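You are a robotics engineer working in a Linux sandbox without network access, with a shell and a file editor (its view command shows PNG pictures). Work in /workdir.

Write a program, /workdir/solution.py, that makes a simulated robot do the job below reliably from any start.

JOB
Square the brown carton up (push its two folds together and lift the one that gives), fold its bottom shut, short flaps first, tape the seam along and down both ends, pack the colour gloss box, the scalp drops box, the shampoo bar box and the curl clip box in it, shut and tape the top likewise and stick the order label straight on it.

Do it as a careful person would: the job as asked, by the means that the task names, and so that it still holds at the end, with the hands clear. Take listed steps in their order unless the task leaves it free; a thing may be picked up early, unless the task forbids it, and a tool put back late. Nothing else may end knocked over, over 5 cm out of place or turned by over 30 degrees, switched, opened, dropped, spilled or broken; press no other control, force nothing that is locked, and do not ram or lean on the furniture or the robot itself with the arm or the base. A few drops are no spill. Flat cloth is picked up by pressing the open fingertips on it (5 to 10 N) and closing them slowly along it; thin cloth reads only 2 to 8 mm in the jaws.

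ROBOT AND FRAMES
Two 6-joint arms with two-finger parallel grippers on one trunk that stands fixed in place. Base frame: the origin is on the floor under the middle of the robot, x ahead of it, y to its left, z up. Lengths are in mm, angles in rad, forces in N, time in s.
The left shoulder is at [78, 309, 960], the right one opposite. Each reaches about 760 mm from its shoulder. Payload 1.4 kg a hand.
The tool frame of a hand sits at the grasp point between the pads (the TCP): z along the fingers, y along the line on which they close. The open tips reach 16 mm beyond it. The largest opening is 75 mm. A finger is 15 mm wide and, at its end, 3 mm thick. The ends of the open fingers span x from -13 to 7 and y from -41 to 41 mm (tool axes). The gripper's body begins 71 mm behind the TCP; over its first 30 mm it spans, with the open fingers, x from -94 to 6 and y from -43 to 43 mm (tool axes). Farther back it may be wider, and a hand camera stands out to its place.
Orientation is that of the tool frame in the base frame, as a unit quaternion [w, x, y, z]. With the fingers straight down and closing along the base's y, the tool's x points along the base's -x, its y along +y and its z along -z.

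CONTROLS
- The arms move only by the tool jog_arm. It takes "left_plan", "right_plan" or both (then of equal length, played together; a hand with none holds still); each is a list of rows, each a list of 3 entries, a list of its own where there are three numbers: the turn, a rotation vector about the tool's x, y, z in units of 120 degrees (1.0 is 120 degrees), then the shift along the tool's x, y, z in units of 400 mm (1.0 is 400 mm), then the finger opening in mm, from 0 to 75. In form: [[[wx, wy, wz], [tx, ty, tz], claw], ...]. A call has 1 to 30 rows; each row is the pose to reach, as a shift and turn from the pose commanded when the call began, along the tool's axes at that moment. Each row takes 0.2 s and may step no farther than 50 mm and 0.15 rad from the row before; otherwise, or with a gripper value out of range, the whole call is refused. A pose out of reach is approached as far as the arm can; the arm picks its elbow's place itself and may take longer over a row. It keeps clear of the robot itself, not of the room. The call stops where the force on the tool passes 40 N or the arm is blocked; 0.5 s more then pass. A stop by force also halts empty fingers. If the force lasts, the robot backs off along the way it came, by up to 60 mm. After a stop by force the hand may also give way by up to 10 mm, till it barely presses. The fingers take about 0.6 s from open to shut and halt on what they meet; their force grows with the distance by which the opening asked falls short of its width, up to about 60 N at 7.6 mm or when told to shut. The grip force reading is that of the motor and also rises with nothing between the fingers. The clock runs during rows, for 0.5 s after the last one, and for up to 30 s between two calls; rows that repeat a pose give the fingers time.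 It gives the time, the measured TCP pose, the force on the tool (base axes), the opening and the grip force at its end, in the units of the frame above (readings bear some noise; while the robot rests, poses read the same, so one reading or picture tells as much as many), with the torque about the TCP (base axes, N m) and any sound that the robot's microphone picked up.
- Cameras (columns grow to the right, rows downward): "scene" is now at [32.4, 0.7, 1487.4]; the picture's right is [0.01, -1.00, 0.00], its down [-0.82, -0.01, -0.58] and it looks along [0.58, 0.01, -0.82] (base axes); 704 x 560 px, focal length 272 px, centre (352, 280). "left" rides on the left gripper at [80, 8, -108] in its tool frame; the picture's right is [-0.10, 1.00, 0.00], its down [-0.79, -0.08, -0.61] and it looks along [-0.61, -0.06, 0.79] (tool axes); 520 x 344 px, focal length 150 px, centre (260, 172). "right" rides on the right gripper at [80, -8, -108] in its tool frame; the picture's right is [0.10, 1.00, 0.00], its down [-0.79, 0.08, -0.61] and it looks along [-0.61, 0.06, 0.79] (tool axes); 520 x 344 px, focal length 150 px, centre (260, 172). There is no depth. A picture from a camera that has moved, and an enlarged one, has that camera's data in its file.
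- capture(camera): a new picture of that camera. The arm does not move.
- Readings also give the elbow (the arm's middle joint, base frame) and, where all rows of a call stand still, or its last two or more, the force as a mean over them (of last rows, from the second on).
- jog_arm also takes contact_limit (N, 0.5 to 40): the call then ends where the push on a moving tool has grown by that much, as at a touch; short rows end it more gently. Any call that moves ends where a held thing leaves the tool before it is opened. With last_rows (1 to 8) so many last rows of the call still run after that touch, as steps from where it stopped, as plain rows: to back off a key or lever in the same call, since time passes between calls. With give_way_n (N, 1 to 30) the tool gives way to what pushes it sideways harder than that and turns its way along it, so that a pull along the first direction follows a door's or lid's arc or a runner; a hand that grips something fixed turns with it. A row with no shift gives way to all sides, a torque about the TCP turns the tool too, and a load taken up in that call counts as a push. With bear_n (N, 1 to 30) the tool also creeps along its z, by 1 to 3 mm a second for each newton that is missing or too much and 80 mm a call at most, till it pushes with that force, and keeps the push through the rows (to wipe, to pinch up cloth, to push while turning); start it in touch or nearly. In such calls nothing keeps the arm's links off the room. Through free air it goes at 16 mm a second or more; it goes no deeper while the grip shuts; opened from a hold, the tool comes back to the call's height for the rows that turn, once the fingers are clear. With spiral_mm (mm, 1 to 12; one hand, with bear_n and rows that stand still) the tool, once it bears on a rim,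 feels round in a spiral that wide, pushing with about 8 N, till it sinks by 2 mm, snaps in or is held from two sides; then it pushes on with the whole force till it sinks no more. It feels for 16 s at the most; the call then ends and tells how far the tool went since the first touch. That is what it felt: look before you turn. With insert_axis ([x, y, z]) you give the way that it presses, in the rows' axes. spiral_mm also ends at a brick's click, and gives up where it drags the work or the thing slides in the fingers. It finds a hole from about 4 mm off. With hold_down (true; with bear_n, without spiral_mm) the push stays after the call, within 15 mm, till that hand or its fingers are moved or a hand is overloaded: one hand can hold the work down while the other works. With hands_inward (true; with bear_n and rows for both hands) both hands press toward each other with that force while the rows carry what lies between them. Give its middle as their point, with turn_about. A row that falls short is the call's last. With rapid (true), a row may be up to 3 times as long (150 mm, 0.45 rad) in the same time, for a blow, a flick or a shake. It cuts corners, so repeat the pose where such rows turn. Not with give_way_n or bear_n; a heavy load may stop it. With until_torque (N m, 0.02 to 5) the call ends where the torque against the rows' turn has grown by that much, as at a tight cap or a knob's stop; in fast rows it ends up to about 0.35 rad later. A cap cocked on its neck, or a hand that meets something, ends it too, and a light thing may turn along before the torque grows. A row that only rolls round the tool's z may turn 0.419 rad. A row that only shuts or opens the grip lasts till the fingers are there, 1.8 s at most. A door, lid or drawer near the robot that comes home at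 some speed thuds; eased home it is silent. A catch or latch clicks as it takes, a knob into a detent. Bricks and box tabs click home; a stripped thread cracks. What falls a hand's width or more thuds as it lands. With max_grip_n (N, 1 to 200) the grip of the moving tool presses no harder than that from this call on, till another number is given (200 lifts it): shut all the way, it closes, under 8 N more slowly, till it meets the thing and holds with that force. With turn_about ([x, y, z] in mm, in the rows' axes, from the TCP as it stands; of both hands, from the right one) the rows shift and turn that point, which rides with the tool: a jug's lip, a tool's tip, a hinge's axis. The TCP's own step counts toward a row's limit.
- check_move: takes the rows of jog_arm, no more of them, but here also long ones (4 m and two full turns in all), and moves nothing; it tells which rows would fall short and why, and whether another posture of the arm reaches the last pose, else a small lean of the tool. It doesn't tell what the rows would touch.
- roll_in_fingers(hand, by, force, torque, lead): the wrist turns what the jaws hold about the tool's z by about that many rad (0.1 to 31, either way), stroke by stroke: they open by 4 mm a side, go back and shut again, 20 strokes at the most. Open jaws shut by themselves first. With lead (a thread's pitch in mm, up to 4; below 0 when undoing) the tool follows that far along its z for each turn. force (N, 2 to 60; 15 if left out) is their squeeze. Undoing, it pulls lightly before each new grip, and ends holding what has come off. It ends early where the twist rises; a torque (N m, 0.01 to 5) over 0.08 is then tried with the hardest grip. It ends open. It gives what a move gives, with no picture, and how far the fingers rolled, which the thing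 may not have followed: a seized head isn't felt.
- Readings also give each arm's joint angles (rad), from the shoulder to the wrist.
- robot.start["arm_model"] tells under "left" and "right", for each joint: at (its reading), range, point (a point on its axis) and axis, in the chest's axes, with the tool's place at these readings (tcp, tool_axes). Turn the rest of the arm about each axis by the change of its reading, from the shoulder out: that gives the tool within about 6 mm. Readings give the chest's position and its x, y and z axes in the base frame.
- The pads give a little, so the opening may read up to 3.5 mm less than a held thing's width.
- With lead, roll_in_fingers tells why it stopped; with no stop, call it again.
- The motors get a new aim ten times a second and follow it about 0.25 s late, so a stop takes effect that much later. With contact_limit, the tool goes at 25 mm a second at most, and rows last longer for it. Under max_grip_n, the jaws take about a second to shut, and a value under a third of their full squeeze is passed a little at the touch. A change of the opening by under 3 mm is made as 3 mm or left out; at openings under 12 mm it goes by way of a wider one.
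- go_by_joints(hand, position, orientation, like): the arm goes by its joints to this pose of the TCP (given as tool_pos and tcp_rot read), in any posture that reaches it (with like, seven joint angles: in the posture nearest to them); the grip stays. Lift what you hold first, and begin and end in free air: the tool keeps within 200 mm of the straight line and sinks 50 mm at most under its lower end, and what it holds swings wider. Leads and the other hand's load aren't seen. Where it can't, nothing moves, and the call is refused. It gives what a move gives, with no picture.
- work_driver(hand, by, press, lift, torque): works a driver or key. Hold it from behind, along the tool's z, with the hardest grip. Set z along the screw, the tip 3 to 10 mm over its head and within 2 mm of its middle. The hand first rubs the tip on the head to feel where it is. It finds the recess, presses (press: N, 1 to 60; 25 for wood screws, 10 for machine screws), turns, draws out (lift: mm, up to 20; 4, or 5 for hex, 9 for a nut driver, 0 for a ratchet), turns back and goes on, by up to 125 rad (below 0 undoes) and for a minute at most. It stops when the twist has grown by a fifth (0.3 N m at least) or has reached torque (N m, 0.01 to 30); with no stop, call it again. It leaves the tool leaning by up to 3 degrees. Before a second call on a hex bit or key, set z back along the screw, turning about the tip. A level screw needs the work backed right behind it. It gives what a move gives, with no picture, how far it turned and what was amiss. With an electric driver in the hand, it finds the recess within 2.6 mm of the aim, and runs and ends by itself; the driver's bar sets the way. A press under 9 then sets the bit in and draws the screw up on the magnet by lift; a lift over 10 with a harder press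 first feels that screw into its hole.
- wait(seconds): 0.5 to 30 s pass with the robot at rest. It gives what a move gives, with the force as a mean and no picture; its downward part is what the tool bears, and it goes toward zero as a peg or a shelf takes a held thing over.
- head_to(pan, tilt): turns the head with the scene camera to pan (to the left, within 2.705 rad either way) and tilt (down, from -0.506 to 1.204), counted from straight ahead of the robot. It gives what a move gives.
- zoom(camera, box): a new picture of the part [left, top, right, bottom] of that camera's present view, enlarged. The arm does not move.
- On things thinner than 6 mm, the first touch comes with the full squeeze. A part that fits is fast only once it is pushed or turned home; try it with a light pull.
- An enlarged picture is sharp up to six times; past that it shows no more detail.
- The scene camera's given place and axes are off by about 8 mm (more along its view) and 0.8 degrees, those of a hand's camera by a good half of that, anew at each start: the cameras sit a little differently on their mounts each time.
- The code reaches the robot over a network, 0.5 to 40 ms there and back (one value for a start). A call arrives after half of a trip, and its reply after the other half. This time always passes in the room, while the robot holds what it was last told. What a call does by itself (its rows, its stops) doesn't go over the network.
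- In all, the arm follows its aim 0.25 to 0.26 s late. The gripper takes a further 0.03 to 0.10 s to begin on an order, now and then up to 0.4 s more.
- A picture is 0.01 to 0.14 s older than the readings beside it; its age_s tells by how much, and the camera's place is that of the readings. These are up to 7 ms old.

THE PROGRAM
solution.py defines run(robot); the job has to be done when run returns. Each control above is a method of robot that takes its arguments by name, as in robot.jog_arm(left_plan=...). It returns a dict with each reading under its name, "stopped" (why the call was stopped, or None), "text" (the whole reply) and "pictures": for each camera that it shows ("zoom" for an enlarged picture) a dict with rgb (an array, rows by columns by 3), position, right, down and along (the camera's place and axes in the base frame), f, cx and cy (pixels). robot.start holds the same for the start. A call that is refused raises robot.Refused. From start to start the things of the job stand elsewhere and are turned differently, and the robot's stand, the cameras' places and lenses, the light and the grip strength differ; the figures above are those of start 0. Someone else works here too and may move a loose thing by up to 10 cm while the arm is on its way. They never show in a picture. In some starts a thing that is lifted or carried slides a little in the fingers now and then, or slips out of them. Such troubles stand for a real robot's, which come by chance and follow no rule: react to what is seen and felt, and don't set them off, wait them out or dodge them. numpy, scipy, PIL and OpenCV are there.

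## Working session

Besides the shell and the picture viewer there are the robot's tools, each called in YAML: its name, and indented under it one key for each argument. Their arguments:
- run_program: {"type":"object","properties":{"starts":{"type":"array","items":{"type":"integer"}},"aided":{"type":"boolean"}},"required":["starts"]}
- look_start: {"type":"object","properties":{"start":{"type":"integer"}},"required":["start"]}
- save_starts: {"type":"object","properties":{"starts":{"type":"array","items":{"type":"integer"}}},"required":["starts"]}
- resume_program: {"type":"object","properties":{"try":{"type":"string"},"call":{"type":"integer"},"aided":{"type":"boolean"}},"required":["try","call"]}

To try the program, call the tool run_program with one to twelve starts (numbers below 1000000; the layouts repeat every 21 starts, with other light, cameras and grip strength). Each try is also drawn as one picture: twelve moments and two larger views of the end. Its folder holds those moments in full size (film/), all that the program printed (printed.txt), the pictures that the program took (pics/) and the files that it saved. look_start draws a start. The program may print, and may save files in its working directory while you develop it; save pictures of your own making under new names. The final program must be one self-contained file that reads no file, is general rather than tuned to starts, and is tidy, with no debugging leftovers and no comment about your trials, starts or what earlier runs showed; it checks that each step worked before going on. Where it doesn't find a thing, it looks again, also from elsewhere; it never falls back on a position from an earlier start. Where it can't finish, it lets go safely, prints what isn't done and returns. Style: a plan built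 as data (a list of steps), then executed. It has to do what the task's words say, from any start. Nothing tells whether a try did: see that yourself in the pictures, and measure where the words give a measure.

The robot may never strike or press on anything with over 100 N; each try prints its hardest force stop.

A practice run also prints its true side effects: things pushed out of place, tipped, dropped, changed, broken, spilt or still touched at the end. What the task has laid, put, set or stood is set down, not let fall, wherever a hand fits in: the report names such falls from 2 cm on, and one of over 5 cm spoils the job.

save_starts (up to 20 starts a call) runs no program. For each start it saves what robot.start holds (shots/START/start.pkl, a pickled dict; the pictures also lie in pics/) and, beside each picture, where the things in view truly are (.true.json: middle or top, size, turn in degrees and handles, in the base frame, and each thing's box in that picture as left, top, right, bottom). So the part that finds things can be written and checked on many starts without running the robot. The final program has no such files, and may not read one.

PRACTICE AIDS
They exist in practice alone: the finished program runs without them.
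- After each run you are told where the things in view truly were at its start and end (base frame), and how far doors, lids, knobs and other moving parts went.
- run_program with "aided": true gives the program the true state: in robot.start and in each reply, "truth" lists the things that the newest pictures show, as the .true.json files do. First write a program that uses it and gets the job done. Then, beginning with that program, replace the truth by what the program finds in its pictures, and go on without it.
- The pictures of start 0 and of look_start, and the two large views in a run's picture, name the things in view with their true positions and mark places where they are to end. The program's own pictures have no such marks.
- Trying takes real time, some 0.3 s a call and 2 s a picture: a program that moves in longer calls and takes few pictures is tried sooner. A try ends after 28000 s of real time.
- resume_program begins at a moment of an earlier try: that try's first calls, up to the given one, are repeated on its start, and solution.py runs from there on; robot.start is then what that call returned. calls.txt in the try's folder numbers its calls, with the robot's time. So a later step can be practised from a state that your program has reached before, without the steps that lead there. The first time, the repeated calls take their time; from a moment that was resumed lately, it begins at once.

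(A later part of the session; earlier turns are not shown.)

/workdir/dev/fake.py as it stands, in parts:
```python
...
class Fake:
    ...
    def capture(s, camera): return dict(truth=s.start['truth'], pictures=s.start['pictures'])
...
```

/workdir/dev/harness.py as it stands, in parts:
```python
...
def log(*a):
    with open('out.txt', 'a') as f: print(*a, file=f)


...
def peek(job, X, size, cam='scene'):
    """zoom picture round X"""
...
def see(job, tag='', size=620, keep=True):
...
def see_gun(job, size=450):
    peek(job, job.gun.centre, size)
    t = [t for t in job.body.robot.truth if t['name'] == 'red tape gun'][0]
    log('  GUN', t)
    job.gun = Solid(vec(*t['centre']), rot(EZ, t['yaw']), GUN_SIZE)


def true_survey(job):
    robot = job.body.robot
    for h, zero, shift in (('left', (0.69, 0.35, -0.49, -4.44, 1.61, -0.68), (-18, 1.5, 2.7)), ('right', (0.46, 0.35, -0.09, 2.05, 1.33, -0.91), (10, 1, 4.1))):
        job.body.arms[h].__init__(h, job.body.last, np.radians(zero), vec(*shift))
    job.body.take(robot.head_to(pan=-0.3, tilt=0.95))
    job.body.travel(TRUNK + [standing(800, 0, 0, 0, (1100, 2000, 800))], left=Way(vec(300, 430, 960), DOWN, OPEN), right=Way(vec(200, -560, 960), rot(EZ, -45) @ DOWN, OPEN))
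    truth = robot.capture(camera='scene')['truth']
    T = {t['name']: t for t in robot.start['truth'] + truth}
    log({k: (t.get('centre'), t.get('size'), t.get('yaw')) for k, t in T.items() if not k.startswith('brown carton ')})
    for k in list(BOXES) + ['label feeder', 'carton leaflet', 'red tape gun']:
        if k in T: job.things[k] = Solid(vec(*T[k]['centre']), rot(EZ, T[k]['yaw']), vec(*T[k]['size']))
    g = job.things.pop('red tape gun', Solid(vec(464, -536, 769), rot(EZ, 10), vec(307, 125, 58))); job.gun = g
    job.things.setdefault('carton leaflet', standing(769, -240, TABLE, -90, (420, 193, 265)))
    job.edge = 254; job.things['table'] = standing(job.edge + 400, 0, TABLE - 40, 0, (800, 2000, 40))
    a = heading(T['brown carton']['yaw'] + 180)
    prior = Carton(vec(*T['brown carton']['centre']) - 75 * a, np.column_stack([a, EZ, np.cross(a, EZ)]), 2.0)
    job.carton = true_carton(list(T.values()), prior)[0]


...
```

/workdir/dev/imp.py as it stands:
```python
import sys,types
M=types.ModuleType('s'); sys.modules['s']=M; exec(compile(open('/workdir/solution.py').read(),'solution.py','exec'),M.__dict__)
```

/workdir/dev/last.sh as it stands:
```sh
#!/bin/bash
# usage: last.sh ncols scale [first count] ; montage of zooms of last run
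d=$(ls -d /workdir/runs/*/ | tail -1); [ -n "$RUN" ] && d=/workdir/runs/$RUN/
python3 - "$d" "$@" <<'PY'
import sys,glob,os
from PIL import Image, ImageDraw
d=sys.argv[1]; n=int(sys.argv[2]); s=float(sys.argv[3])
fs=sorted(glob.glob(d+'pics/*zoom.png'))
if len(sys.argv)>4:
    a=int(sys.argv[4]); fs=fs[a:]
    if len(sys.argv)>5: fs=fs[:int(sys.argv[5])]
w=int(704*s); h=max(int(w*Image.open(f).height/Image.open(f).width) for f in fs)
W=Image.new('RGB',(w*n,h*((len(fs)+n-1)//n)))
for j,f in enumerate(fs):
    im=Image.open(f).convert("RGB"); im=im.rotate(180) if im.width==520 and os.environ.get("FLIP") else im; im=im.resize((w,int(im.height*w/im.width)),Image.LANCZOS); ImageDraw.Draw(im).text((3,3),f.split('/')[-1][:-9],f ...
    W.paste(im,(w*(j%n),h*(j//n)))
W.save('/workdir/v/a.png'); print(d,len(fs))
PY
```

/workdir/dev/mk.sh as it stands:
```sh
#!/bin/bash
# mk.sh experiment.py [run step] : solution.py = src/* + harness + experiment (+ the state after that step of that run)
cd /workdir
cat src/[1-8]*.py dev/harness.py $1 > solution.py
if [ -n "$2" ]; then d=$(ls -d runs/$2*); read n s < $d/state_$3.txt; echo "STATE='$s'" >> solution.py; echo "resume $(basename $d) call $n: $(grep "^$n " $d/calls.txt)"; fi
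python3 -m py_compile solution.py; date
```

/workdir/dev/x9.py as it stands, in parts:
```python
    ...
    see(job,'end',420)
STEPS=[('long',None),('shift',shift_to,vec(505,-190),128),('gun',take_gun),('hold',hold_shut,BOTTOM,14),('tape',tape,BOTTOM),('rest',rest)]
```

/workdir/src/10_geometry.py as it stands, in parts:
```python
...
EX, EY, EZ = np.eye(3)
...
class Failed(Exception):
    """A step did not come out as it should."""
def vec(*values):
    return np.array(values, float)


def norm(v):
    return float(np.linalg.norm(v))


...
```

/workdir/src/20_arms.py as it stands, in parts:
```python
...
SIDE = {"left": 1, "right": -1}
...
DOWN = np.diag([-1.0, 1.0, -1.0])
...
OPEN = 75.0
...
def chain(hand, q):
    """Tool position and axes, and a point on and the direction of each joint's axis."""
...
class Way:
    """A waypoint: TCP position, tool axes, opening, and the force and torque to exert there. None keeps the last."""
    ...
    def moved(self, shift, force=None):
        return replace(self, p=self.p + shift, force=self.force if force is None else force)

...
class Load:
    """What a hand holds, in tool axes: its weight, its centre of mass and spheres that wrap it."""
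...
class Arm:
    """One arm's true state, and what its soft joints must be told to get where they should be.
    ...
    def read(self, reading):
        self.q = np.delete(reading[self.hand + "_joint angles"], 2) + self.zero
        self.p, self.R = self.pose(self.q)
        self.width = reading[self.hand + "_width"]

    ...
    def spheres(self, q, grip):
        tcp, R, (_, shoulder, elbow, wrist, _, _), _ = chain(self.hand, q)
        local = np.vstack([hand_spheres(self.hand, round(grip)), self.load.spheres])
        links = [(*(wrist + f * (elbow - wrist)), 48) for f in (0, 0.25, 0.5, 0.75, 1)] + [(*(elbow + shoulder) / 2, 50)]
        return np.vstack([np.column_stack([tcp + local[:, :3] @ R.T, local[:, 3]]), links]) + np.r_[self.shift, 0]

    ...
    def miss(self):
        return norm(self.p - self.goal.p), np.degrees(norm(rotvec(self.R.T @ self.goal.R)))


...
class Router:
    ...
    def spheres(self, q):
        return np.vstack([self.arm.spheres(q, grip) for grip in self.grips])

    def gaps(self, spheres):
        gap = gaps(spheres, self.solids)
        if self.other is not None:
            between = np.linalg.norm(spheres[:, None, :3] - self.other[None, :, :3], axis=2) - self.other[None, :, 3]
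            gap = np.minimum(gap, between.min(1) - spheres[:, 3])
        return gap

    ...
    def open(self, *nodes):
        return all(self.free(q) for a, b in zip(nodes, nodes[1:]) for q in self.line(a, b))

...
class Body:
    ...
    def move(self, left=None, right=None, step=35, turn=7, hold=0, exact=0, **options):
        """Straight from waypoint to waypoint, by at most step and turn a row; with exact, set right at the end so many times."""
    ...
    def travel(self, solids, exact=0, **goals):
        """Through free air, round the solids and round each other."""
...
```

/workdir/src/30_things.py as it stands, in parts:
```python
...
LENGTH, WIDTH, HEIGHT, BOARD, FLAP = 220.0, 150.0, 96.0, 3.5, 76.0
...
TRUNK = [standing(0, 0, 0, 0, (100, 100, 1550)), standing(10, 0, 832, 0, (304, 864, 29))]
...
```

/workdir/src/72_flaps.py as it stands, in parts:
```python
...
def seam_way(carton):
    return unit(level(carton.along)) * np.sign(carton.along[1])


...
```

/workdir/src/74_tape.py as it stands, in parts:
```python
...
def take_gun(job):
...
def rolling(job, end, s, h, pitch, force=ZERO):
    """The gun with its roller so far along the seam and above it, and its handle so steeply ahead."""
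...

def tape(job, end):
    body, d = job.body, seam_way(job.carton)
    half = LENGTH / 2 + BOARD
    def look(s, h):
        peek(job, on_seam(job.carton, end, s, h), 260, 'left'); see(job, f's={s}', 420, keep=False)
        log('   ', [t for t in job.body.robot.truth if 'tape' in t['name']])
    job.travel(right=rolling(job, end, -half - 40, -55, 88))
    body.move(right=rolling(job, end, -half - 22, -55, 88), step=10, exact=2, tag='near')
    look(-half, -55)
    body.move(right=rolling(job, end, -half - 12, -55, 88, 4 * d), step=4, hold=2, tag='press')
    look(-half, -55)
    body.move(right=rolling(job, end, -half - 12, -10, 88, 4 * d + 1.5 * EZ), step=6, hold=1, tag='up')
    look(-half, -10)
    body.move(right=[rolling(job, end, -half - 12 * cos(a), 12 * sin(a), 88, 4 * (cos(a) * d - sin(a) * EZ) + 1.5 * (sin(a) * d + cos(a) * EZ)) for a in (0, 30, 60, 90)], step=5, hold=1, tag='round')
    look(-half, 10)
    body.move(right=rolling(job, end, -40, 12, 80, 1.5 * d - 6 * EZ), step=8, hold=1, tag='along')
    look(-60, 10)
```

View /workdir/v/a.png

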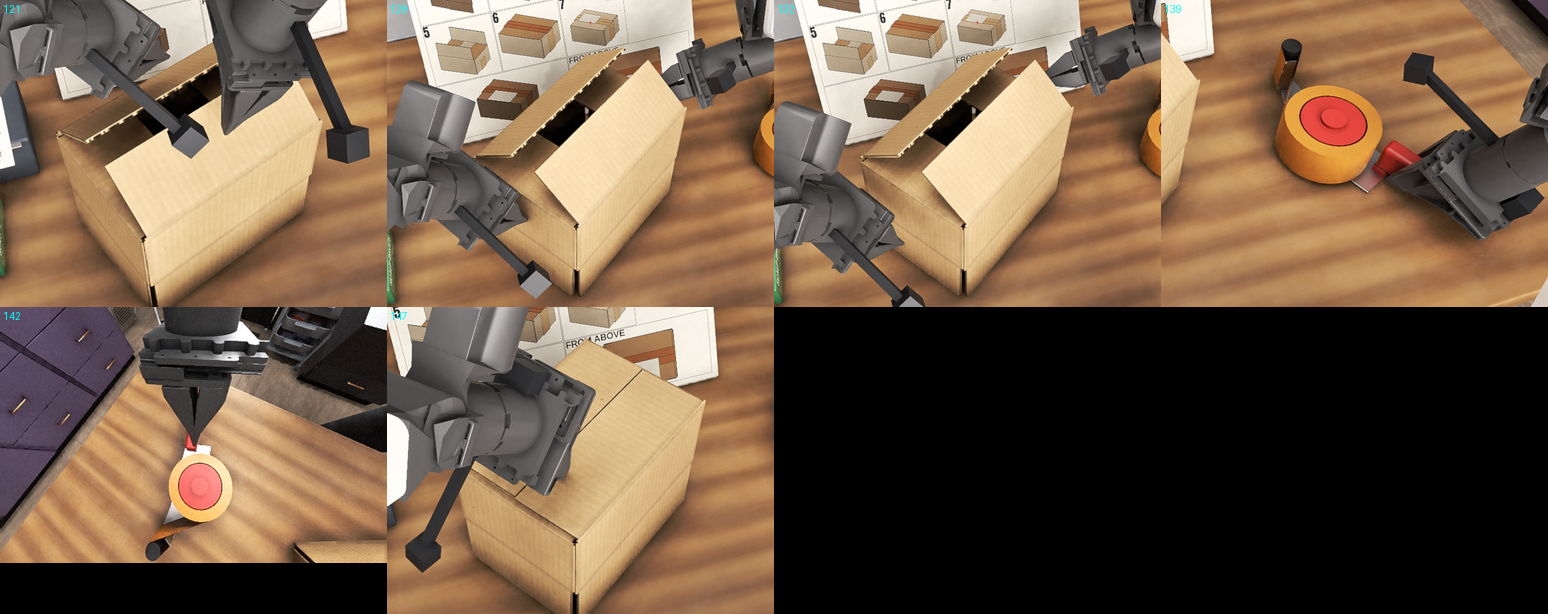

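```bash
cd /workdir && python3 - <<'E'
p='dev/x9.py'; s=open(p).read()
s=s.replace("STEPS=","""def gun(job):
    for k in range(3):
        take_gun(job)
        if job.body.right.width>10: return
        a=job.body.right; a.load=Load(); job.held=None
        job.body.move(right=replace(a.goal.moved(60*EZ),grip=OPEN))
        job.travel(right=Way(vec(330,-330,1000),DOWN))
        see_gun(job)
STEPS=""").replace("('gun',take_gun)","('gun',gun)")
open(p,'w').write(s)
E
dev/mk.sh dev/x9.py 046 shift
```

```text
resume 046_start12 call 106: 106 192.6 s zoom
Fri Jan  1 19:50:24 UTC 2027
```

resume_program:
  try: "046_start12"
  call: 106
  aided: true

```text
start 12: the program ran to its end; ended at 271 s after 56 calls; force stops 0; side effects: po bar on the floor; po carton is still touched; po gun is still touched; picture: runs/047_start12/film.png
truly, at the start (base frame, mm): brown carton middle [440.0, -145.0, 742.0], turned -90.0 degrees; colour gloss box middle [359.0, 245.0, 758.0], turned 14.0 degrees; brown carton inside top [398.0, -145.0, 818.0], turned -90.0 degrees; scalp drops box middle [491.0, 96.0, 758.0], turned 84.0 degrees; shampoo bar box middle [310.0, 81.0, 755.0], turned -53.0 degrees; curl clip box middle [533.0, 201.0, 752.0], turned -28.0 degrees; order label middle [590.0, 80.0, 815.0], turned -90.0 degrees; brown carton left bottom flap middle [358.0, -110.0, 748.0], turned to 0.0 degrees (shut 90.0, open 0.0); brown carton front bottom flap middle [354.0, -145.0, 742.0], turned to 0.0 degrees (shut 90.0, open 0.0); brown carton left wall middle [440.0, -110.0, 748.0], turned to 2.0 degrees (shut 90.0, open 0.0); brown carton back bottom flap middle [354.0, -295.0, 751.0], turned to 0.0 degrees (shut 90.0, open 0.0); brown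 carton left top flap middle [522.0, -110.0, 748.0], turned to 0.0 degrees (shut 90.0, open 0.0); brown carton front top flap middle [526.0, -145.0, 742.0], turned to 0.0 degrees (shut 90.0, open 0.0); brown carton back wall middle [440.0, -295.0, 751.0], turned to 178.0 degrees (shut 90.0, open 0.0); brown carton back top flap middle [526.0, -295.0, 751.0], turned to 0.0 degrees (shut 90.0, open 0.0); label feeder middle [616.0, 80.0, 777.0], turned -90.0 degrees
truly, at the end (base frame, mm): brown carton middle [222.0, 61.0, 864.0], turned -56.0 degrees; brown carton inside top [286.0, 103.0, 906.0], turned -56.0 degrees; order label middle [590.0, 80.0, 815.0], turned -90.0 degrees; brown carton back bottom flap middle [318.0, 132.0, 928.0], turned to 65.1 degrees (shut 90.0, open 0.0); red tape gun middle [342.0, 102.0, 999.0], turned -58.0 degrees; brown carton right wall middle [347.0, 13.0, 864.0], turned to 92.4 degrees (shut 90.0, open 0.0); brown carton right bottom flap middle [324.0, 44.0, 909.0], turned to 88.8 degrees (shut 90.0, open 0.0); brown carton left bottom flap middle [245.0, 168.0, 909.0], turned to 89.0 degrees (shut 90.0, open 0.0); brown carton front bottom flap middle [248.0, 78.0, 935.0], turned to 52.7 degrees (shut 90.0, open 0.0); brown carton back wall middle [346.0, 152.0, 864.0], turned to 87.6 degrees (shut 90.0, open 0.0); brown carton back top flap middle [347.0, 152.0, 778.0], turned to -0.8 degrees (shut 90.0, open 0.0); brown carton left wall middle [222.0, 199.0, 864.0], turned to 92.4 degrees (shut 90.0, open 0.0); label feeder middle [616.0, 80.0, 777.0], turned -90.0 degrees; brown carton front top flap middle [223.0, 61.0, 778.0], turned to 0.6 degrees (shut 90.0, open 0.0); brown carton left top flap middle [222.0, 199.0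, 782.0], turned to 0.3 degrees (shut 90.0, open 0.0); carton leaflet middle [769.0, -240.0, 873.0], turned -90.0 degrees
truly, parts that move: brown carton left bottom flap turns from 90 (shut) to 0 (open) degrees: 0 at the start, 0 to 90.1 on the way, 89 at the end; brown carton front bottom flap turns from 90 (shut) to 0 (open) degrees: 0 at the start, 0 to 90.3 on the way, 52.7 at the end; brown carton left wall turns from 90 (shut) to 0 (open) degrees: 2 at the start, 2 to 92.4 on the way, 92.4 at the end; brown carton back bottom flap turns from 90 (shut) to 0 (open) degrees: 0 at the start, 0 to 90.3 on the way, 65.1 at the end; brown carton left top flap turns from 90 (shut) to 0 (open) degrees: 0 at the start, 0 to 0.3 on the way, 0.3 at the end; brown carton front top flap turns from 90 (shut) to 0 (open) degrees: 0 at the start, -0.9 to 1.4 on the way, 0.6 at the end; brown carton back wall turns from 90 (shut) to 0 (open) degrees: 178 at the start, 87.6 to 178 on the way, 87.6 at the end; brown carton back top flap turns from 90 (shut) to 0 (open) degrees: 0 at the start, -1.6 to 1.4 on the way, -0.8 at the end
failed in rest
```

```bash
cd /workdir && cat runs/047_start12/out.txt | grep -v '^    \[\]' | cut -c1-170; FLIP=1 dev/last.sh 4 0.55 -12
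```

```text
twist 15 0.1878113060171922
  down #109 t=200.7 r tip=[ 423.5 -559.6  750.4] e=[0.7 0.  0.4] re=[-0.1 -0.1 -0.2] w=74.5
  shut #110 t=202.1 r tip=[ 424.1 -562.5  750.3] e=[ 1.3 -2.6  0.4] re=[-0.7 -0.  -0.3] w=21.8
[ 457.2 -527.8  769. ] 24.659679540947337 [{'name': 'red tape gun', 'centre': [459.0, -527.0, 769.0], 'size': [307.0, 125.0, 58.0], 'yaw': 24.0, 'tilt': 0, 'foot_top_z': 
  lifted #112 t=204.8 r tip=[ 424.4 -556.7  841.1] e=[1.7 2.9 1.1] re=[0.1 0.1 0.3] w=21.8
== gun done #114 t=204.8 cpu=0.1
aim left 1.04 [0.4, -0.58, -0.71] [-0.4, 0.58, -0.71]
  shut #117 t=215.0 l tip=[ 455.7 -126.5  912.9] e=[-6.5  8.8 -1.3] re=[ 2.6  1.4 -0. ] w=39.2
  SEE held #118 c=[ 499.  -189.8  864. ] psi=124.4 up=[0. 0.] ang=89.3 bb=90 fb=90 ft=-0 lb=90 lt=-0 rb=90 err=0.7
== hold done #118 t=215.0 cpu=0.2
  near #123 t=230.4 r tip=[ 605.  -312.3 1046.2] e=[-0.5  0.2  0.4] re=[-0.   0.1 -0.1] w=21.8
  SEE s=-113.5 #126 c=[ 499. -190.  864.] psi=124.5 up=[-0.  0.] ang=89.3 bb=90 fb=90 lb=90 lt=-0 rb=90 err=0.3
    [{'name': 'red tape gun', 'centre': [591.0, -342.0, 996.0], 'size': [307.0, 125.0, 58.0], 'yaw': -24.0, 'tilt': 91, 'foot_top_z': [841.0, 1151.0], 'handles': [[579.0,
  press #127 t=232.2 r tip=[ 600.8 -307.5 1044. ] e=[ 0.9 -3.3 -1.8] re=[ 0.5  0.6 -0.6] w=21.8
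  SEE s=-113.5 #130 c=[ 499.2 -190.   864. ] psi=124.5 up=[-0.1 -0. ] ang=89.3 bb=90 fb=90 lb=90 lt=-0 rb=90 err=0.5
    [{'name': 'red tape gun', 'centre': [587.0, -340.0, 992.0], 'size': [307.0, 125.0, 58.0], 'yaw': -19.0, 'tilt': 91, 'foot_top_z': [837.0, 1147.0], 'handles': [[576.0,
  up #131 t=234.7 r tip=[ 600.  -304.7 1092.5] e=[ 0.1 -0.5  1.6] re=[ 0.1 -0.5 -0.2] w=21.8
  SEE s=-113.5 #134 c=[ 499.  -190.1  864. ] psi=124.5 up=[0. 0.] ang=89.3 bb=90 fb=90 ft=-0 lb=90 lt=-0 rb=90 err=0.4
    [{'name': 'red tape gun', 'centre': [587.0, -338.0, 1040.0], 'size': [307.0, 125.0, 58.0], 'yaw': -18.0, 'tilt': 91, 'foot_top_z': [884.0, 1196.0], 'handles': [[574.0
  round #135 t=237.2 r tip=[ 597.4 -303.5 1106.8] e=[ 4.1 -8.8 -5.8] re=[-1.2 -0.1 -1.6] w=21.8
  SEE s=-113.5 #138 c=[ 499.  -190.1  864. ] psi=124.5 up=[0. 0.] ang=89.3 bb=90 fb=90 ft=-0 lb=90 lt=-0 rb=90 err=0.4
    [{'name': 'red tape gun', 'centre': [583.0, -338.0, 1055.0], 'size': [307.0, 125.0, 58.0], 'yaw': -53.0, 'tilt': 90, 'foot_top_z': [899.0, 1211.0], 'handles': [[571.0
  along #139 t=240.7 r tip=[ 557.  -260.9 1097.3] e=[ 19.3 -46.5 -16.7] re=[-9.3 -2.1 -7. ] w=22.0
  SEE s=-60 #142 c=[ 499.  -190.1  864. ] psi=124.5 up=[0. 0.] ang=89.3 bb=90 fb=90 ft=-0 lb=90 lt=-0 rb=90 err=0.4
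    [{'name': 'red tape gun', 'centre': [547.0, -307.0, 1056.0], 'size': [307.0, 125.0, 58.0], 'yaw': -62.0, 'tilt': 91, 'foot_top_z': [890.0, 1222.0], 'handles': [[524.0
== tape done #142 t=240.7 cpu=0.6
  SEE released #144 c=[ 445.7 -103.5  864. ] psi=117.1 up=[0. 0.] ang=88.0 bb=57 bt=1 fb=57 lb=89 rb=89 err=0.9
hold2 90 [-0.0, -0.95, -0.31] [0.0, 0.31, -0.95] 0.20601449982446418
  hold2 #148 t=252.7 l tip=[430.7  18.2 854.1] e=[-22.6  15.9 -61.7] re=[6.8 9.5 2.6] w=0.0
  along #150 t=265.0 r tip=[ 341.5  150.1 1006.3] e=[  2.    5.  -13.2] re=[4.9 1.7 0.9] w=21.8
   roller [118.3   7.9 -15.9]
  SEE s=113.5 #151 c=[284.2 106.3 864. ] psi=123.9 up=[ 0. -0.] ang=92.4 bb=69 bt=-1 fb=53 lb=89 rb=89 err=2.1
  round #152 t=266.5 r tip=[ 337.5  155.7 1009.3] e=[ 7.1 -7.2  1.8] re=[4.5 1.5 0.9] w=21.8
   roller [124.2   7.1 -11.6]
  SEE s=113.5 #153 c=[284.2 106.3 864. ] psi=123.9 up=[ 0. -0.] ang=92.4 bb=66 bt=-1 fb=53 lb=89 rb=89 err=2.1
  down #154 t=267.4 r tip=[ 337.6  156.1 1009. ] e=[ 7.2 -6.8 21.5] re=[4.5 1.5 0.9] w=21.8
   roller [124.5   7.4 -11.9]
  SEE s=113.5 #155 c=[284.2 106.3 864. ] psi=123.9 up=[ 0. -0.] ang=92.4 bb=66 bt=-1 fb=53 lb=89 rb=89 err=2.1
  down #156 t=268.3 r tip=[ 337.7  156.  1009.6] e=[ 7.3 -6.9 42.1] re=[4.5 1.4 0.8] w=21.8
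   roller [124.3   7.1 -11.3]
  SEE s=113.5 #157 c=[284.2 106.3 864. ] psi=123.9 up=[ 0. -0.] ang=92.4 bb=66 bt=-1 fb=53 lb=89 rb=89 err=2.1
  down #158 t=269.1 r tip=[ 337.7  156.2 1009.1] e=[ 7.3 -6.7 61.6] re=[4.2 1.4 0.8] w=21.8
   roller [124.    7.  -11.1]
  SEE s=113.5 #159 c=[284.2 106.3 864. ] psi=123.9 up=[ 0. -0.] ang=92.4 bb=66 bt=-1 fb=53 lb=89 rb=89 err=2.1
  away #160 t=270.0 r tip=[ 337.6  157.7 1010.3] e=[  8.9  -8.4 -55.1] re=[-4.6 -3.3  0.7] w=21.8
   roller [125.5   7.6 -10. ]
  SEE s=113.5 #161 c=[284.2 106.3 864. ] psi=123.9 up=[ 0. -0.] ang=92.4 bb=65 bt=-1 fb=53 lb=89 rb=89 err=2.1
  no route right [(30, -30), (44, 72)] 1 10 [1.41, 0.57, 1.37, 0.12, 2.76, -0.61] [-0.12, 0.04, 1.55, 0.35, 1.11, -0.54]
  no route right [(30, -30), (44, 72)] 1 10 [1.41, 0.57, 1.37, 0.12, 2.76, -0.61] [-0.12, 0.04, 1.55, 0.35, 1.11, -0.54]
Traceback (most recent call last):
  File "solution.py", line 1084, in run
    step(job, *args)
    ~~~~^^^^^^^^^^^^
  File "solution.py", line 1158, in rest
    job.travel(right=rolling(job,end,-half-150,60,70))
    ~~~~~~~~~~^^^^^^^^^^^^^^^^^^^^^^^^^^^^^^^^^^^^^^^^
  File "solution.py", line 626, in travel
    self.body.travel(self.solids(*without), exact, **goals)
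    ~~~~~~~~~~~~~~~~^^^^^^^^^^^^^^^^^^^^^^^^^^^^^^^^^^^^^^^
  File "solution.py", line 512, in travel
    raise Failed("no free way for the arm")
<run_path>.Failed: no free way for the arm

/workdir/runs/047_start12/ 12
```

View /workdir/v/a.png

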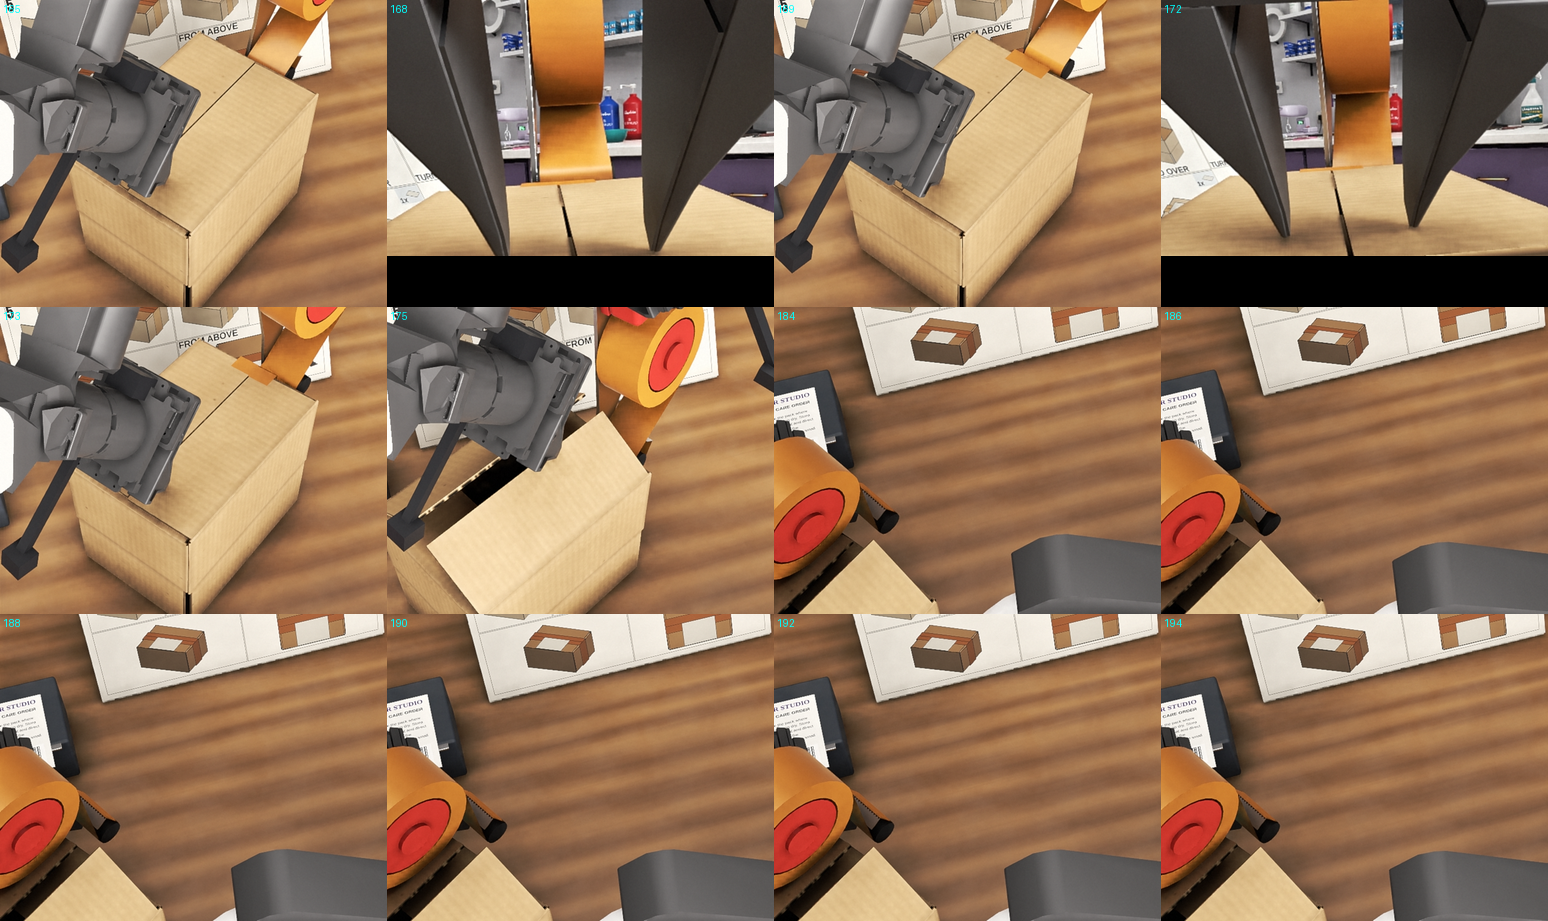

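```bash
cd /workdir
grep -h "red tape gun" runs/043_start12/out.txt | cut -c1-260 | head -3; grep -h "near #" runs/043_start12/out.txt
python3 - <<'E'
p='src/74_tape.py'; s=open(p).read()
i=s.index("def tape(job, end):")
s=s[:i]+'''def tape(job, end):
    body, d = job.body, seam_way(job.carton)
    half = LENGTH / 2 + BOARD
    job.travel(right=rolling(job, end, -half - 45, -55, 88))
    see_held(job)
    body.move(right=rolling(job, end, -half - 22, -55, 88), step=10, exact=2, tag='near')
    body.move(right=rolling(job, end, -half - 12, -55, 88, 4 * d), step=4, hold=1, tag='press')
    body.move(right=rolling(job, end, -half - 12, -2, 88, 4 * d + 1.5 * EZ), step=6, tag='up')
    body.move(right=[rolling(job, end, -half - 12, 10, 88), rolling(job, end, -half - 8, 22, 88), rolling(job, end, -half + 4, 22, 88)], step=5, exact=1, tag='round')
    body.move(right=rolling(job, end, -half + 4, 12, 88, -6 * EZ), step=5, hold=1, tag='down')
    body.move(right=rolling(job, end, -30, 12, 75, 1.5 * d - 6 * EZ), step=8, hold=1, tag='along')
    see(job, 'along', 420, keep=False)
    if body.right.miss()[0] > 20:
        raise Failed("the tape gun is caught")
'''
open(p,'w').write(s)
p='dev/harness.py'; s=open(p).read()
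s=s.replace("def true_survey(job):",'''def see_held(job):
    arm = job.body.right
    for cam in ('scene', 'right', 'left'):
        if cam == 'scene': peek(job, arm.p + arm.R @ job.held.centre, 450)
        else: job.body.robot.capture(camera=cam)
        t = [t for t in job.body.robot.truth if t['name'] == 'red tape gun']
        if t:
            c = arm.R.T @ (vec(*t[0]['centre']) - arm.p); log('  HELD', cam, job.held.centre, '->', c, t[0]['tilt'], t[0]['handles'])
            job.held = replace(job.held, centre=c); return
    log('  HELD not seen')


def true_survey(job):''')
open(p,'w').write(s)
E
dev/mk.sh dev/x9.py 047 hold
```

```text
[ 457.4 -528.1  769. ] 24.440828062924098 [{'name': 'red tape gun', 'centre': [459.0, -527.0, 769.0], 'size': [307.0, 125.0, 58.0], 'yaw': 24.0, 'tilt': 0, 'foot_top_z': [740.0, 799.0], 'handles': [[381.0, -580.0, 769.0]]}]
    [{'name': 'red tape gun', 'centre': [504.0, -317.0, 995.0], 'size': [307.0, 125.0, 58.0], 'yaw': -36.0, 'tilt': 91, 'foot_top_z': [839.0, 1151.0], 'handles': [[495.0, -299.0, 1088.0]]}]
    [{'name': 'red tape gun', 'centre': [499.0, -310.0, 993.0], 'size': [307.0, 125.0, 58.0], 'yaw': -51.0, 'tilt': 90, 'foot_top_z': [838.0, 1148.0], 'handles': [[492.0, -292.0, 1086.0]]}]
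  near #113 t=213.5 r tip=[ 524.1 -290.4 1044.8] e=[ 1.3 -0.6  0.4] re=[ 0.1 -0.4 -0.2] w=21.8
resume 047_start12 call 118: 118 215.1 s zoom
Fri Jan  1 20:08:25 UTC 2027
```

resume_program:
  try: "047_start12"
  call: 118
  aided: true

```text
start 12: the program ran to its end; ended at 277 s after 34 calls; force stops 0; side effects: po gun is still touched; picture: runs/048_start12/film.png
truly, at the start (base frame, mm): brown carton middle [440.0, -145.0, 742.0], turned -90.0 degrees; colour gloss box middle [359.0, 245.0, 758.0], turned 14.0 degrees; brown carton inside top [398.0, -145.0, 818.0], turned -90.0 degrees; scalp drops box middle [491.0, 96.0, 758.0], turned 84.0 degrees; shampoo bar box middle [310.0, 81.0, 755.0], turned -53.0 degrees; curl clip box middle [533.0, 201.0, 752.0], turned -28.0 degrees; order label middle [590.0, 80.0, 815.0], turned -90.0 degrees; brown carton left bottom flap middle [358.0, -110.0, 748.0], turned to 0.0 degrees (shut 90.0, open 0.0); brown carton front bottom flap middle [354.0, -145.0, 742.0], turned to 0.0 degrees (shut 90.0, open 0.0); brown carton left wall middle [440.0, -110.0, 748.0], turned to 2.0 degrees (shut 90.0, open 0.0); brown carton back bottom flap middle [354.0, -295.0, 751.0], turned to 0.0 degrees (shut 90.0, open 0.0); brown carton left top flap middle [522.0, -110.0, 748.0], turned to 0.0 degrees (shut 90.0, open 0.0); brown carton front top flap middle [526.0, -145.0, 742.0], turned to 0.0 degrees (shut 90.0, open 0.0); brown carton back wall middle [440.0, -295.0, 751.0], turned to 178.0 degrees (shut 90.0, open 0.0); brown carton back top flap middle [526.0, -295.0, 751.0], turned to 0.0 degrees (shut 90.0, open 0.0); label feeder middle [616.0, 80.0, 777.0], turned -90.0 degrees
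truly, at the end (base frame, mm): brown carton middle [516.0, -572.0, 864.0], turned -90.0 degrees; colour gloss box middle [359.0, 245.0, 758.0], turned 14.0 degrees; brown carton inside top [593.0, -571.0, 906.0], turned -90.0 degrees; scalp drops box middle [491.0, 96.0, 758.0], turned 84.0 degrees; shampoo bar box middle [310.0, 81.0, 755.0], turned -53.0 degrees; curl clip box middle [533.0, 201.0, 752.0], turned -28.0 degrees; order label middle [590.0, 80.0, 815.0], turned -90.0 degrees; red tape gun middle [677.0, -412.0, 1039.0], turned -53.0 degrees; brown carton left bottom flap middle [592.0, -499.0, 908.0], turned to 90.0 degrees (shut 90.0, open 0.0); brown carton left wall middle [592.0, -460.0, 864.0], turned to 89.2 degrees (shut 90.0, open 0.0); brown carton back bottom flap middle [632.0, -573.0, 912.0], turned to 90.3 degrees (shut 90.0, open 0.0); label feeder middle [616.0, 80.0, 777.0], turned -90.0 degrees; brown carton front bottom flap middle [555.0, -572.0, 912.0], turned to 90.3 degrees (shut 90.0, open 0.0); brown carton back wall middle [670.0, -573.0, 864.0], turned to 90.8 degrees (shut 90.0, open 0.0); carton leaflet middle [772.0, -240.0, 873.0], turned -89.0 degrees; brown carton left top flap middle [592.0, -460.0, 782.0], turned to -0.0 degrees (shut 90.0, open 0.0)
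truly, parts that move: brown carton left bottom flap turns from 90 (shut) to 0 (open) degrees: 0 at the start, 0 to 90.3 on the way, 90 at the end; brown carton front bottom flap turns from 90 (shut) to 0 (open) degrees: 0 at the start, 0 to 90.3 on the way, 90.3 at the end; brown carton left wall turns from 90 (shut) to 0 (open) degrees: 2 at the start, 2 to 89.3 on the way, 89.2 at the end; brown carton back bottom flap turns from 90 (shut) to 0 (open) degrees: 0 at the start, 0 to 90.3 on the way, 90.3 at the end; brown carton left top flap turns from 90 (shut) to 0 (open) degrees: 0 at the start, 0 to 0 on the way, -0 at the end; brown carton front top flap turns from 90 (shut) to 0 (open) degrees: 0 at the start, -0.8 to 0 on the way, -0.4 at the end; brown carton back wall turns from 90 (shut) to 0 (open) degrees: 178 at the start, 90.7 to 178 on the way, 90.8 at the end; brown carton back top flap turns from 90 (shut) to 0 (open) degrees: 0 at the start, 0 to 1.3 on the way, 0.1 at the end
failed in rest
```

```bash
cd /workdir && cat $(ls -d runs/*/ | tail -1)out.txt | cut -c1-170; FLIP=1 dev/last.sh 4 0.55 -12
```

```text
  HELD scene [ 48.3 -17.5  13.3] -> [ 58.1 -13.8   8. ] 91 [[590.0, -339.0, 1085.0]]
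  near #124 t=231.0 r tip=[ 615.3 -312.1 1054.2] e=[ 1.1 -1.5  0.8] re=[-0.1 -0.3 -0.3] w=21.8
  press #125 t=232.3 r tip=[ 607.2 -303.8 1050.5] e=[-1.3 -1.6 -2.8] re=[ 0.7  0.9 -0.5] w=21.8
  up #126 t=234.7 r tip=[ 607.5 -297.4 1110.4] e=[-1.   4.6  3.9] re=[ 1.  -0.   0.6] w=21.8
  round #127 t=237.4 r tip=[ 598.9 -288.7 1130. ] e=[-0.6  0.3 -0.4] re=[0.1 0.1 0.1] w=21.8
  down #128 t=238.6 r tip=[ 595.8 -289.9 1117.5] e=[-3.7 -0.8 -2.7] re=[ 0.   1.  -0.6] w=21.8
  along #129 t=242.5 r tip=[ 521.3 -181.3 1120. ] e=[-7.9  5.  -1.7] re=[1.4 1.7 1.2] w=21.8
  SEE along #130 c=[ 499.  -190.1  864. ] psi=124.5 up=[0. 0.] ang=89.3 bb=90 fb=90 ft=-0 lb=90 lt=-0 rb=90 err=0.4
== tape done #130 t=242.5 cpu=0.4
  SEE released #132 c=[ 499. -190.  864.] psi=124.5 up=[-0.  0.] ang=89.3 bb=90 fb=90 lb=90 lt=-0 rb=90 err=0.3
hold2 90 [0.06, -0.86, -0.5] [-0.47, 0.42, -0.78] 0.16730617069453935
  hold2 #136 t=253.2 l tip=[493.9 -86.  916.6] e=[ 0.5 -1.3 -1.4] re=[-0.1  0.1 -0. ] w=0.0
  along #138 t=261.5 r tip=[ 384.1   28.7 1043.2] e=[ 18.7 -23.7  18. ] re=[6.  3.6 0.6] w=21.8
   roller [88.8  4.7  9.6]
  SEE s=113.5 #139 c=[ 498.  -190.5  864. ] psi=124.3 up=[ 0. -0.] ang=89.3 bb=90 bt=0 fb=90 lb=90 lt=-0 rb=90 err=0.2
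  round #140 t=262.5 r tip=[ 383.8   29.4 1042.4] e=[ 29.7 -39.5  29.2] re=[5.9 3.5 0.6] w=21.8
   roller [89.5  4.6  9. ]
  SEE s=113.5 #141 c=[ 498.  -190.5  864. ] psi=124.3 up=[ 0. -0.] ang=89.3 bb=90 bt=0 fb=90 lb=90 lt=-0 rb=90 err=0.2
  down #142 t=263.3 r tip=[ 383.8   29.  1042.5] e=[ 29.7 -39.8  49.3] re=[5.9 3.5 0.5] w=21.8
   roller [89.1  4.2  9.1]
  SEE s=113.5 #143 c=[ 498.  -190.4  864. ] psi=124.3 up=[-0. -0.] ang=89.2 bb=90 bt=0 fb=90 lb=90 lt=-0 rb=90 err=0.2
  down #144 t=264.1 r tip=[ 383.8   29.  1042.5] e=[ 29.7 -39.8  69.3] re=[5.9 3.5 0.5] w=21.8
   roller [89.1  4.2  9.1]
  SEE s=113.5 #145 c=[ 498.  -190.4  864. ] psi=124.3 up=[-0. -0.] ang=89.2 bb=90 bt=0 fb=90 lb=90 lt=-0 rb=90 err=0.2
  down #146 t=265.8 r tip=[ 382.6   33.8 1036.7] e=[ 28.4 -34.8  83.2] re=[ 4.6  2.1 -0.1] w=21.8
   roller [90.3  5.2  8.2]
  SEE s=113.5 #147 c=[ 498.  -190.4  864. ] psi=124.3 up=[-0. -0.] ang=89.2 bb=90 bt=0 fb=90 lb=90 lt=-0 rb=90 err=0.2
  away #148 t=266.6 r tip=[ 382.3   34.8 1036.3] e=[ 29.6 -36.  -35.9] re=[-3.6 -3.6 -0.1] w=21.8
   roller [91.3  5.7  7.8]
  SEE s=113.5 #149 c=[ 498.  -190.4  864. ] psi=124.3 up=[-0. -0.] ang=89.2 bb=90 bt=0 fb=90 lb=90 lt=-0 rb=90 err=0.2
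  no route right [(30, -26), (45, -16)] 1 9 [1.29, 0.15, 1.98, -0.24, 2.53, -0.82] [-0.29, 0.55, 0.83, 0.64, 0.85, -0.67]
Traceback (most recent call last):
  File "solution.py", line 1093, in run
    step(job, *args)
    ~~~~^^^^^^^^^^^^
  File "solution.py", line 1167, in rest
    job.travel(right=rolling(job,end,-half-150,60,70))
    ~~~~~~~~~~^^^^^^^^^^^^^^^^^^^^^^^^^^^^^^^^^^^^^^^^
  File "solution.py", line 626, in travel
    self.body.travel(self.solids(*without), exact, **goals)
    ~~~~~~~~~~~~~~~~^^^^^^^^^^^^^^^^^^^^^^^^^^^^^^^^^^^^^^^
  File "solution.py", line 510, in travel
    self.follow({h: paths[h]}, goals, exact)
    ~~~~~~~~~~~^^^^^^^^^^^^^^^^^^^^^^^^^^^^^
  File "solution.py", line 489, in follow
    raise Failed("an arm was held up on its way")
<run_path>.Failed: an arm was held up on its way

/workdir/runs/048_start12/ 10
```

View /workdir/v/a.png

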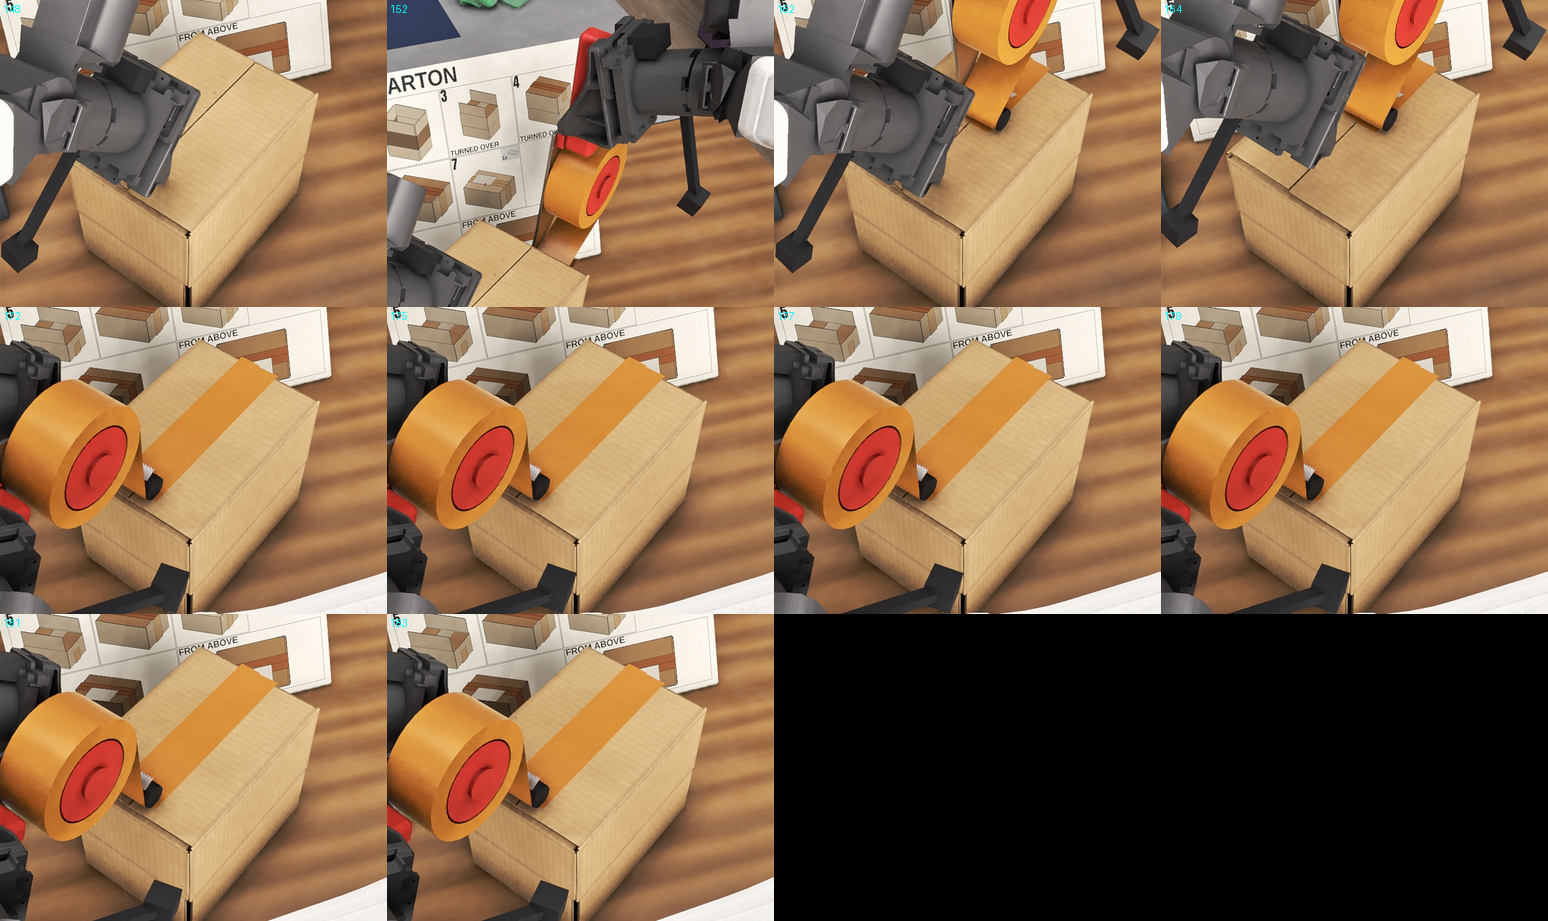

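```bash
cd /workdir && cat > /tmp/s3.py <<'E'
exec(open('/workdir/dev/imp.py').read())
from s import *
import json
cal={'left':((0.69, 0.35, -0.49, -4.44, 1.61, -0.68), (-18, 1.5, 2.7)),'right':((0.46, 0.35, -0.09, 2.05, 1.33, -0.91), (10, 1, 4.1))}
for run,ns in (('048',(139,147)),('047',(151,)),('045',(145,161))):
  for l in open(f'/workdir/runs/{run}_start12/truth.jsonl'):
    r=json.loads(l)
    if r['n'] in ns:
        A={h:Arm(h,{k:(v if len(v)>1 else v[0]) for k,v in r['read'].items()}) for h in SIDE}
        S={h:a.spheres(a.q,a.width) for h,a in A.items()}
        D=np.linalg.norm(S['left'][:,None,:3]-S['right'][None,:,:3],axis=2)-S['left'][:,None,3]-S['right'][None,:,3]
        i,j=np.unravel_index(D.argmin(),D.shape)
        print(run,r['n'],'apart',D.min().round(),i,j,S['left'][i],S['right'][j])
        for h in SIDE:
            for t in TRUNK:
                g=gaps(S[h],[t]); print('   ',h,g.min().round(),g.argmin(),S[h][g.argmin()],end='')
            print(); print('      q',A[h].q.round(2).tolist(), chain(h,A[h].q)[2][1:5].round().tolist())
E
python3 /tmp/s3.py
```

```text
048 139 apart 50.0 33 17 [ 312.5  168.5 1120.6   48. ] [ 261.9   62.7 1094.8   22. ]
    left 177.0 35 [ 167.5  244.1 1044.8   50. ]    left 134.0 35 [ 167.5  244.1 1044.8   50. ]
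      q [0.48, 0.87, 1.08, 0.51, 0.72, -0.2] [[78.0, 291.0, 960.0], [257.0, 197.0, 1130.0], [479.0, 82.0, 1093.0], [520.0, 61.0, 1036.0]]
    right 62.0 31 [ 144.2 -107.1 1134.1   48. ]    right 180.0 35 [  72.7 -270.9 1091.5   50. ]
      q [1.16, 0.09, 2.21, -0.53, 2.39, -0.93] [[68.0, -282.0, 960.0], [77.0, -260.0, 1223.0], [167.0, -56.0, 1104.0], [196.0, 10.0, 1090.0]]
048 147 apart 47.0 33 17 [ 312.7  168.5 1120.3   48. ] [ 259.8   70.3 1084.7   22. ]
    left 177.0 35 [ 167.5  244.  1044.7   50. ]    left 134.0 35 [ 167.5  244.  1044.7   50. ]
      q [0.48, 0.87, 1.08, 0.51, 0.71, -0.2] [[78.0, 291.0, 960.0], [257.0, 197.0, 1129.0], [479.0, 82.0, 1093.0], [520.0, 61.0, 1035.0]]
    right 58.0 31 [ 144.   -98.4 1124.9   48. ]    right 180.0 35 [  74.6 -265.  1090.8   50. ]
      q [1.18, 0.14, 2.21, -0.6, 2.43, -0.97] [[68.0, -282.0, 960.0], [81.0, -248.0, 1222.0], [165.0, -48.0, 1093.0], [193.0, 19.0, 1080.0]]
047 151 apart 15.0 33 16 [ 274.9  229.7 1137.    48. ] [ 230.6  189.  1077.2   22. ]
    left 193.0 35 [ 152.6  269.7 1066.9   50. ]    left 156.0 35 [ 152.6  269.7 1066.9   50. ]
      q [0.32, 0.63, 1.81, 0.23, 0.51, -0.73] [[79.0, 294.0, 960.0], [226.0, 246.0, 1174.0], [421.0, 182.0, 1027.0], [453.0, 171.0, 961.0]]
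    right 15.0 33 [ 104.6  -80.7 1153.4   48. ]    right 127.0 27 [225.6  54.6 993.6  20. ]
      q [1.37, 0.59, 1.65, -0.34, 2.72, -0.79] [[64.0, -280.0, 960.0], [93.0, -137.0, 1180.0], [139.0, 88.0, 1075.0], [153.0, 156.0, 1050.0]]
045 145 apart 49.0 0 0 [406.8 172.  974.2   6. ] [355.3 144.  991.7   6. ]
    left 225.0 35 [ 144.9  307.7 1074.7   50. ]    left 164.0 35 [ 144.9  307.7 1074.7   50. ]
      q [-0.09, 0.52, 1.55, 1.31, 0.72, 1.5] [[80.0, 302.0, 960.0], [210.0, 314.0, 1189.0], [453.0, 336.0, 1126.0], [436.0, 334.0, 1054.0]]
    right 26.0 33 [ 121.2  -68.9 1148.1   48. ]    right 132.0 27 [239.2  54.5 991.7  20. ]
      q [1.31, 0.65, 1.52, -0.12, 2.8, -0.66] [[65.0, -281.0, 960.0], [106.0, -126.0, 1170.0], [167.0, 103.0, 1082.0], [183.0, 166.0, 1049.0]]
045 161 apart 64.0 0 1 [406.4 172.6 974.5   6. ] [365.2 111.7 956.9   6. ]
    left 225.0 35 [ 144.6  307.9 1074.9   50. ]    left 164.0 35 [ 144.6  307.9 1074.9   50. ]
      q [-0.09, 0.52, 1.55, 1.31, 0.72, 1.5] [[80.0, 302.0, 960.0], [209.0, 314.0, 1190.0], [452.0, 337.0, 1126.0], [436.0, 335.0, 1054.0]]
    right 31.0 33 [ 126.7  -70.4 1129.3   48. ]    right 91.0 27 [245.5  32.7 934.6  20. ]
      q [1.29, 0.68, 1.72, -0.39, 2.77, -0.69] [[66.0, -281.0, 960.0], [112.0, -121.0, 1165.0], [170.0, 80.0, 1023.0], [189.0, 144.0, 991.0]]
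```

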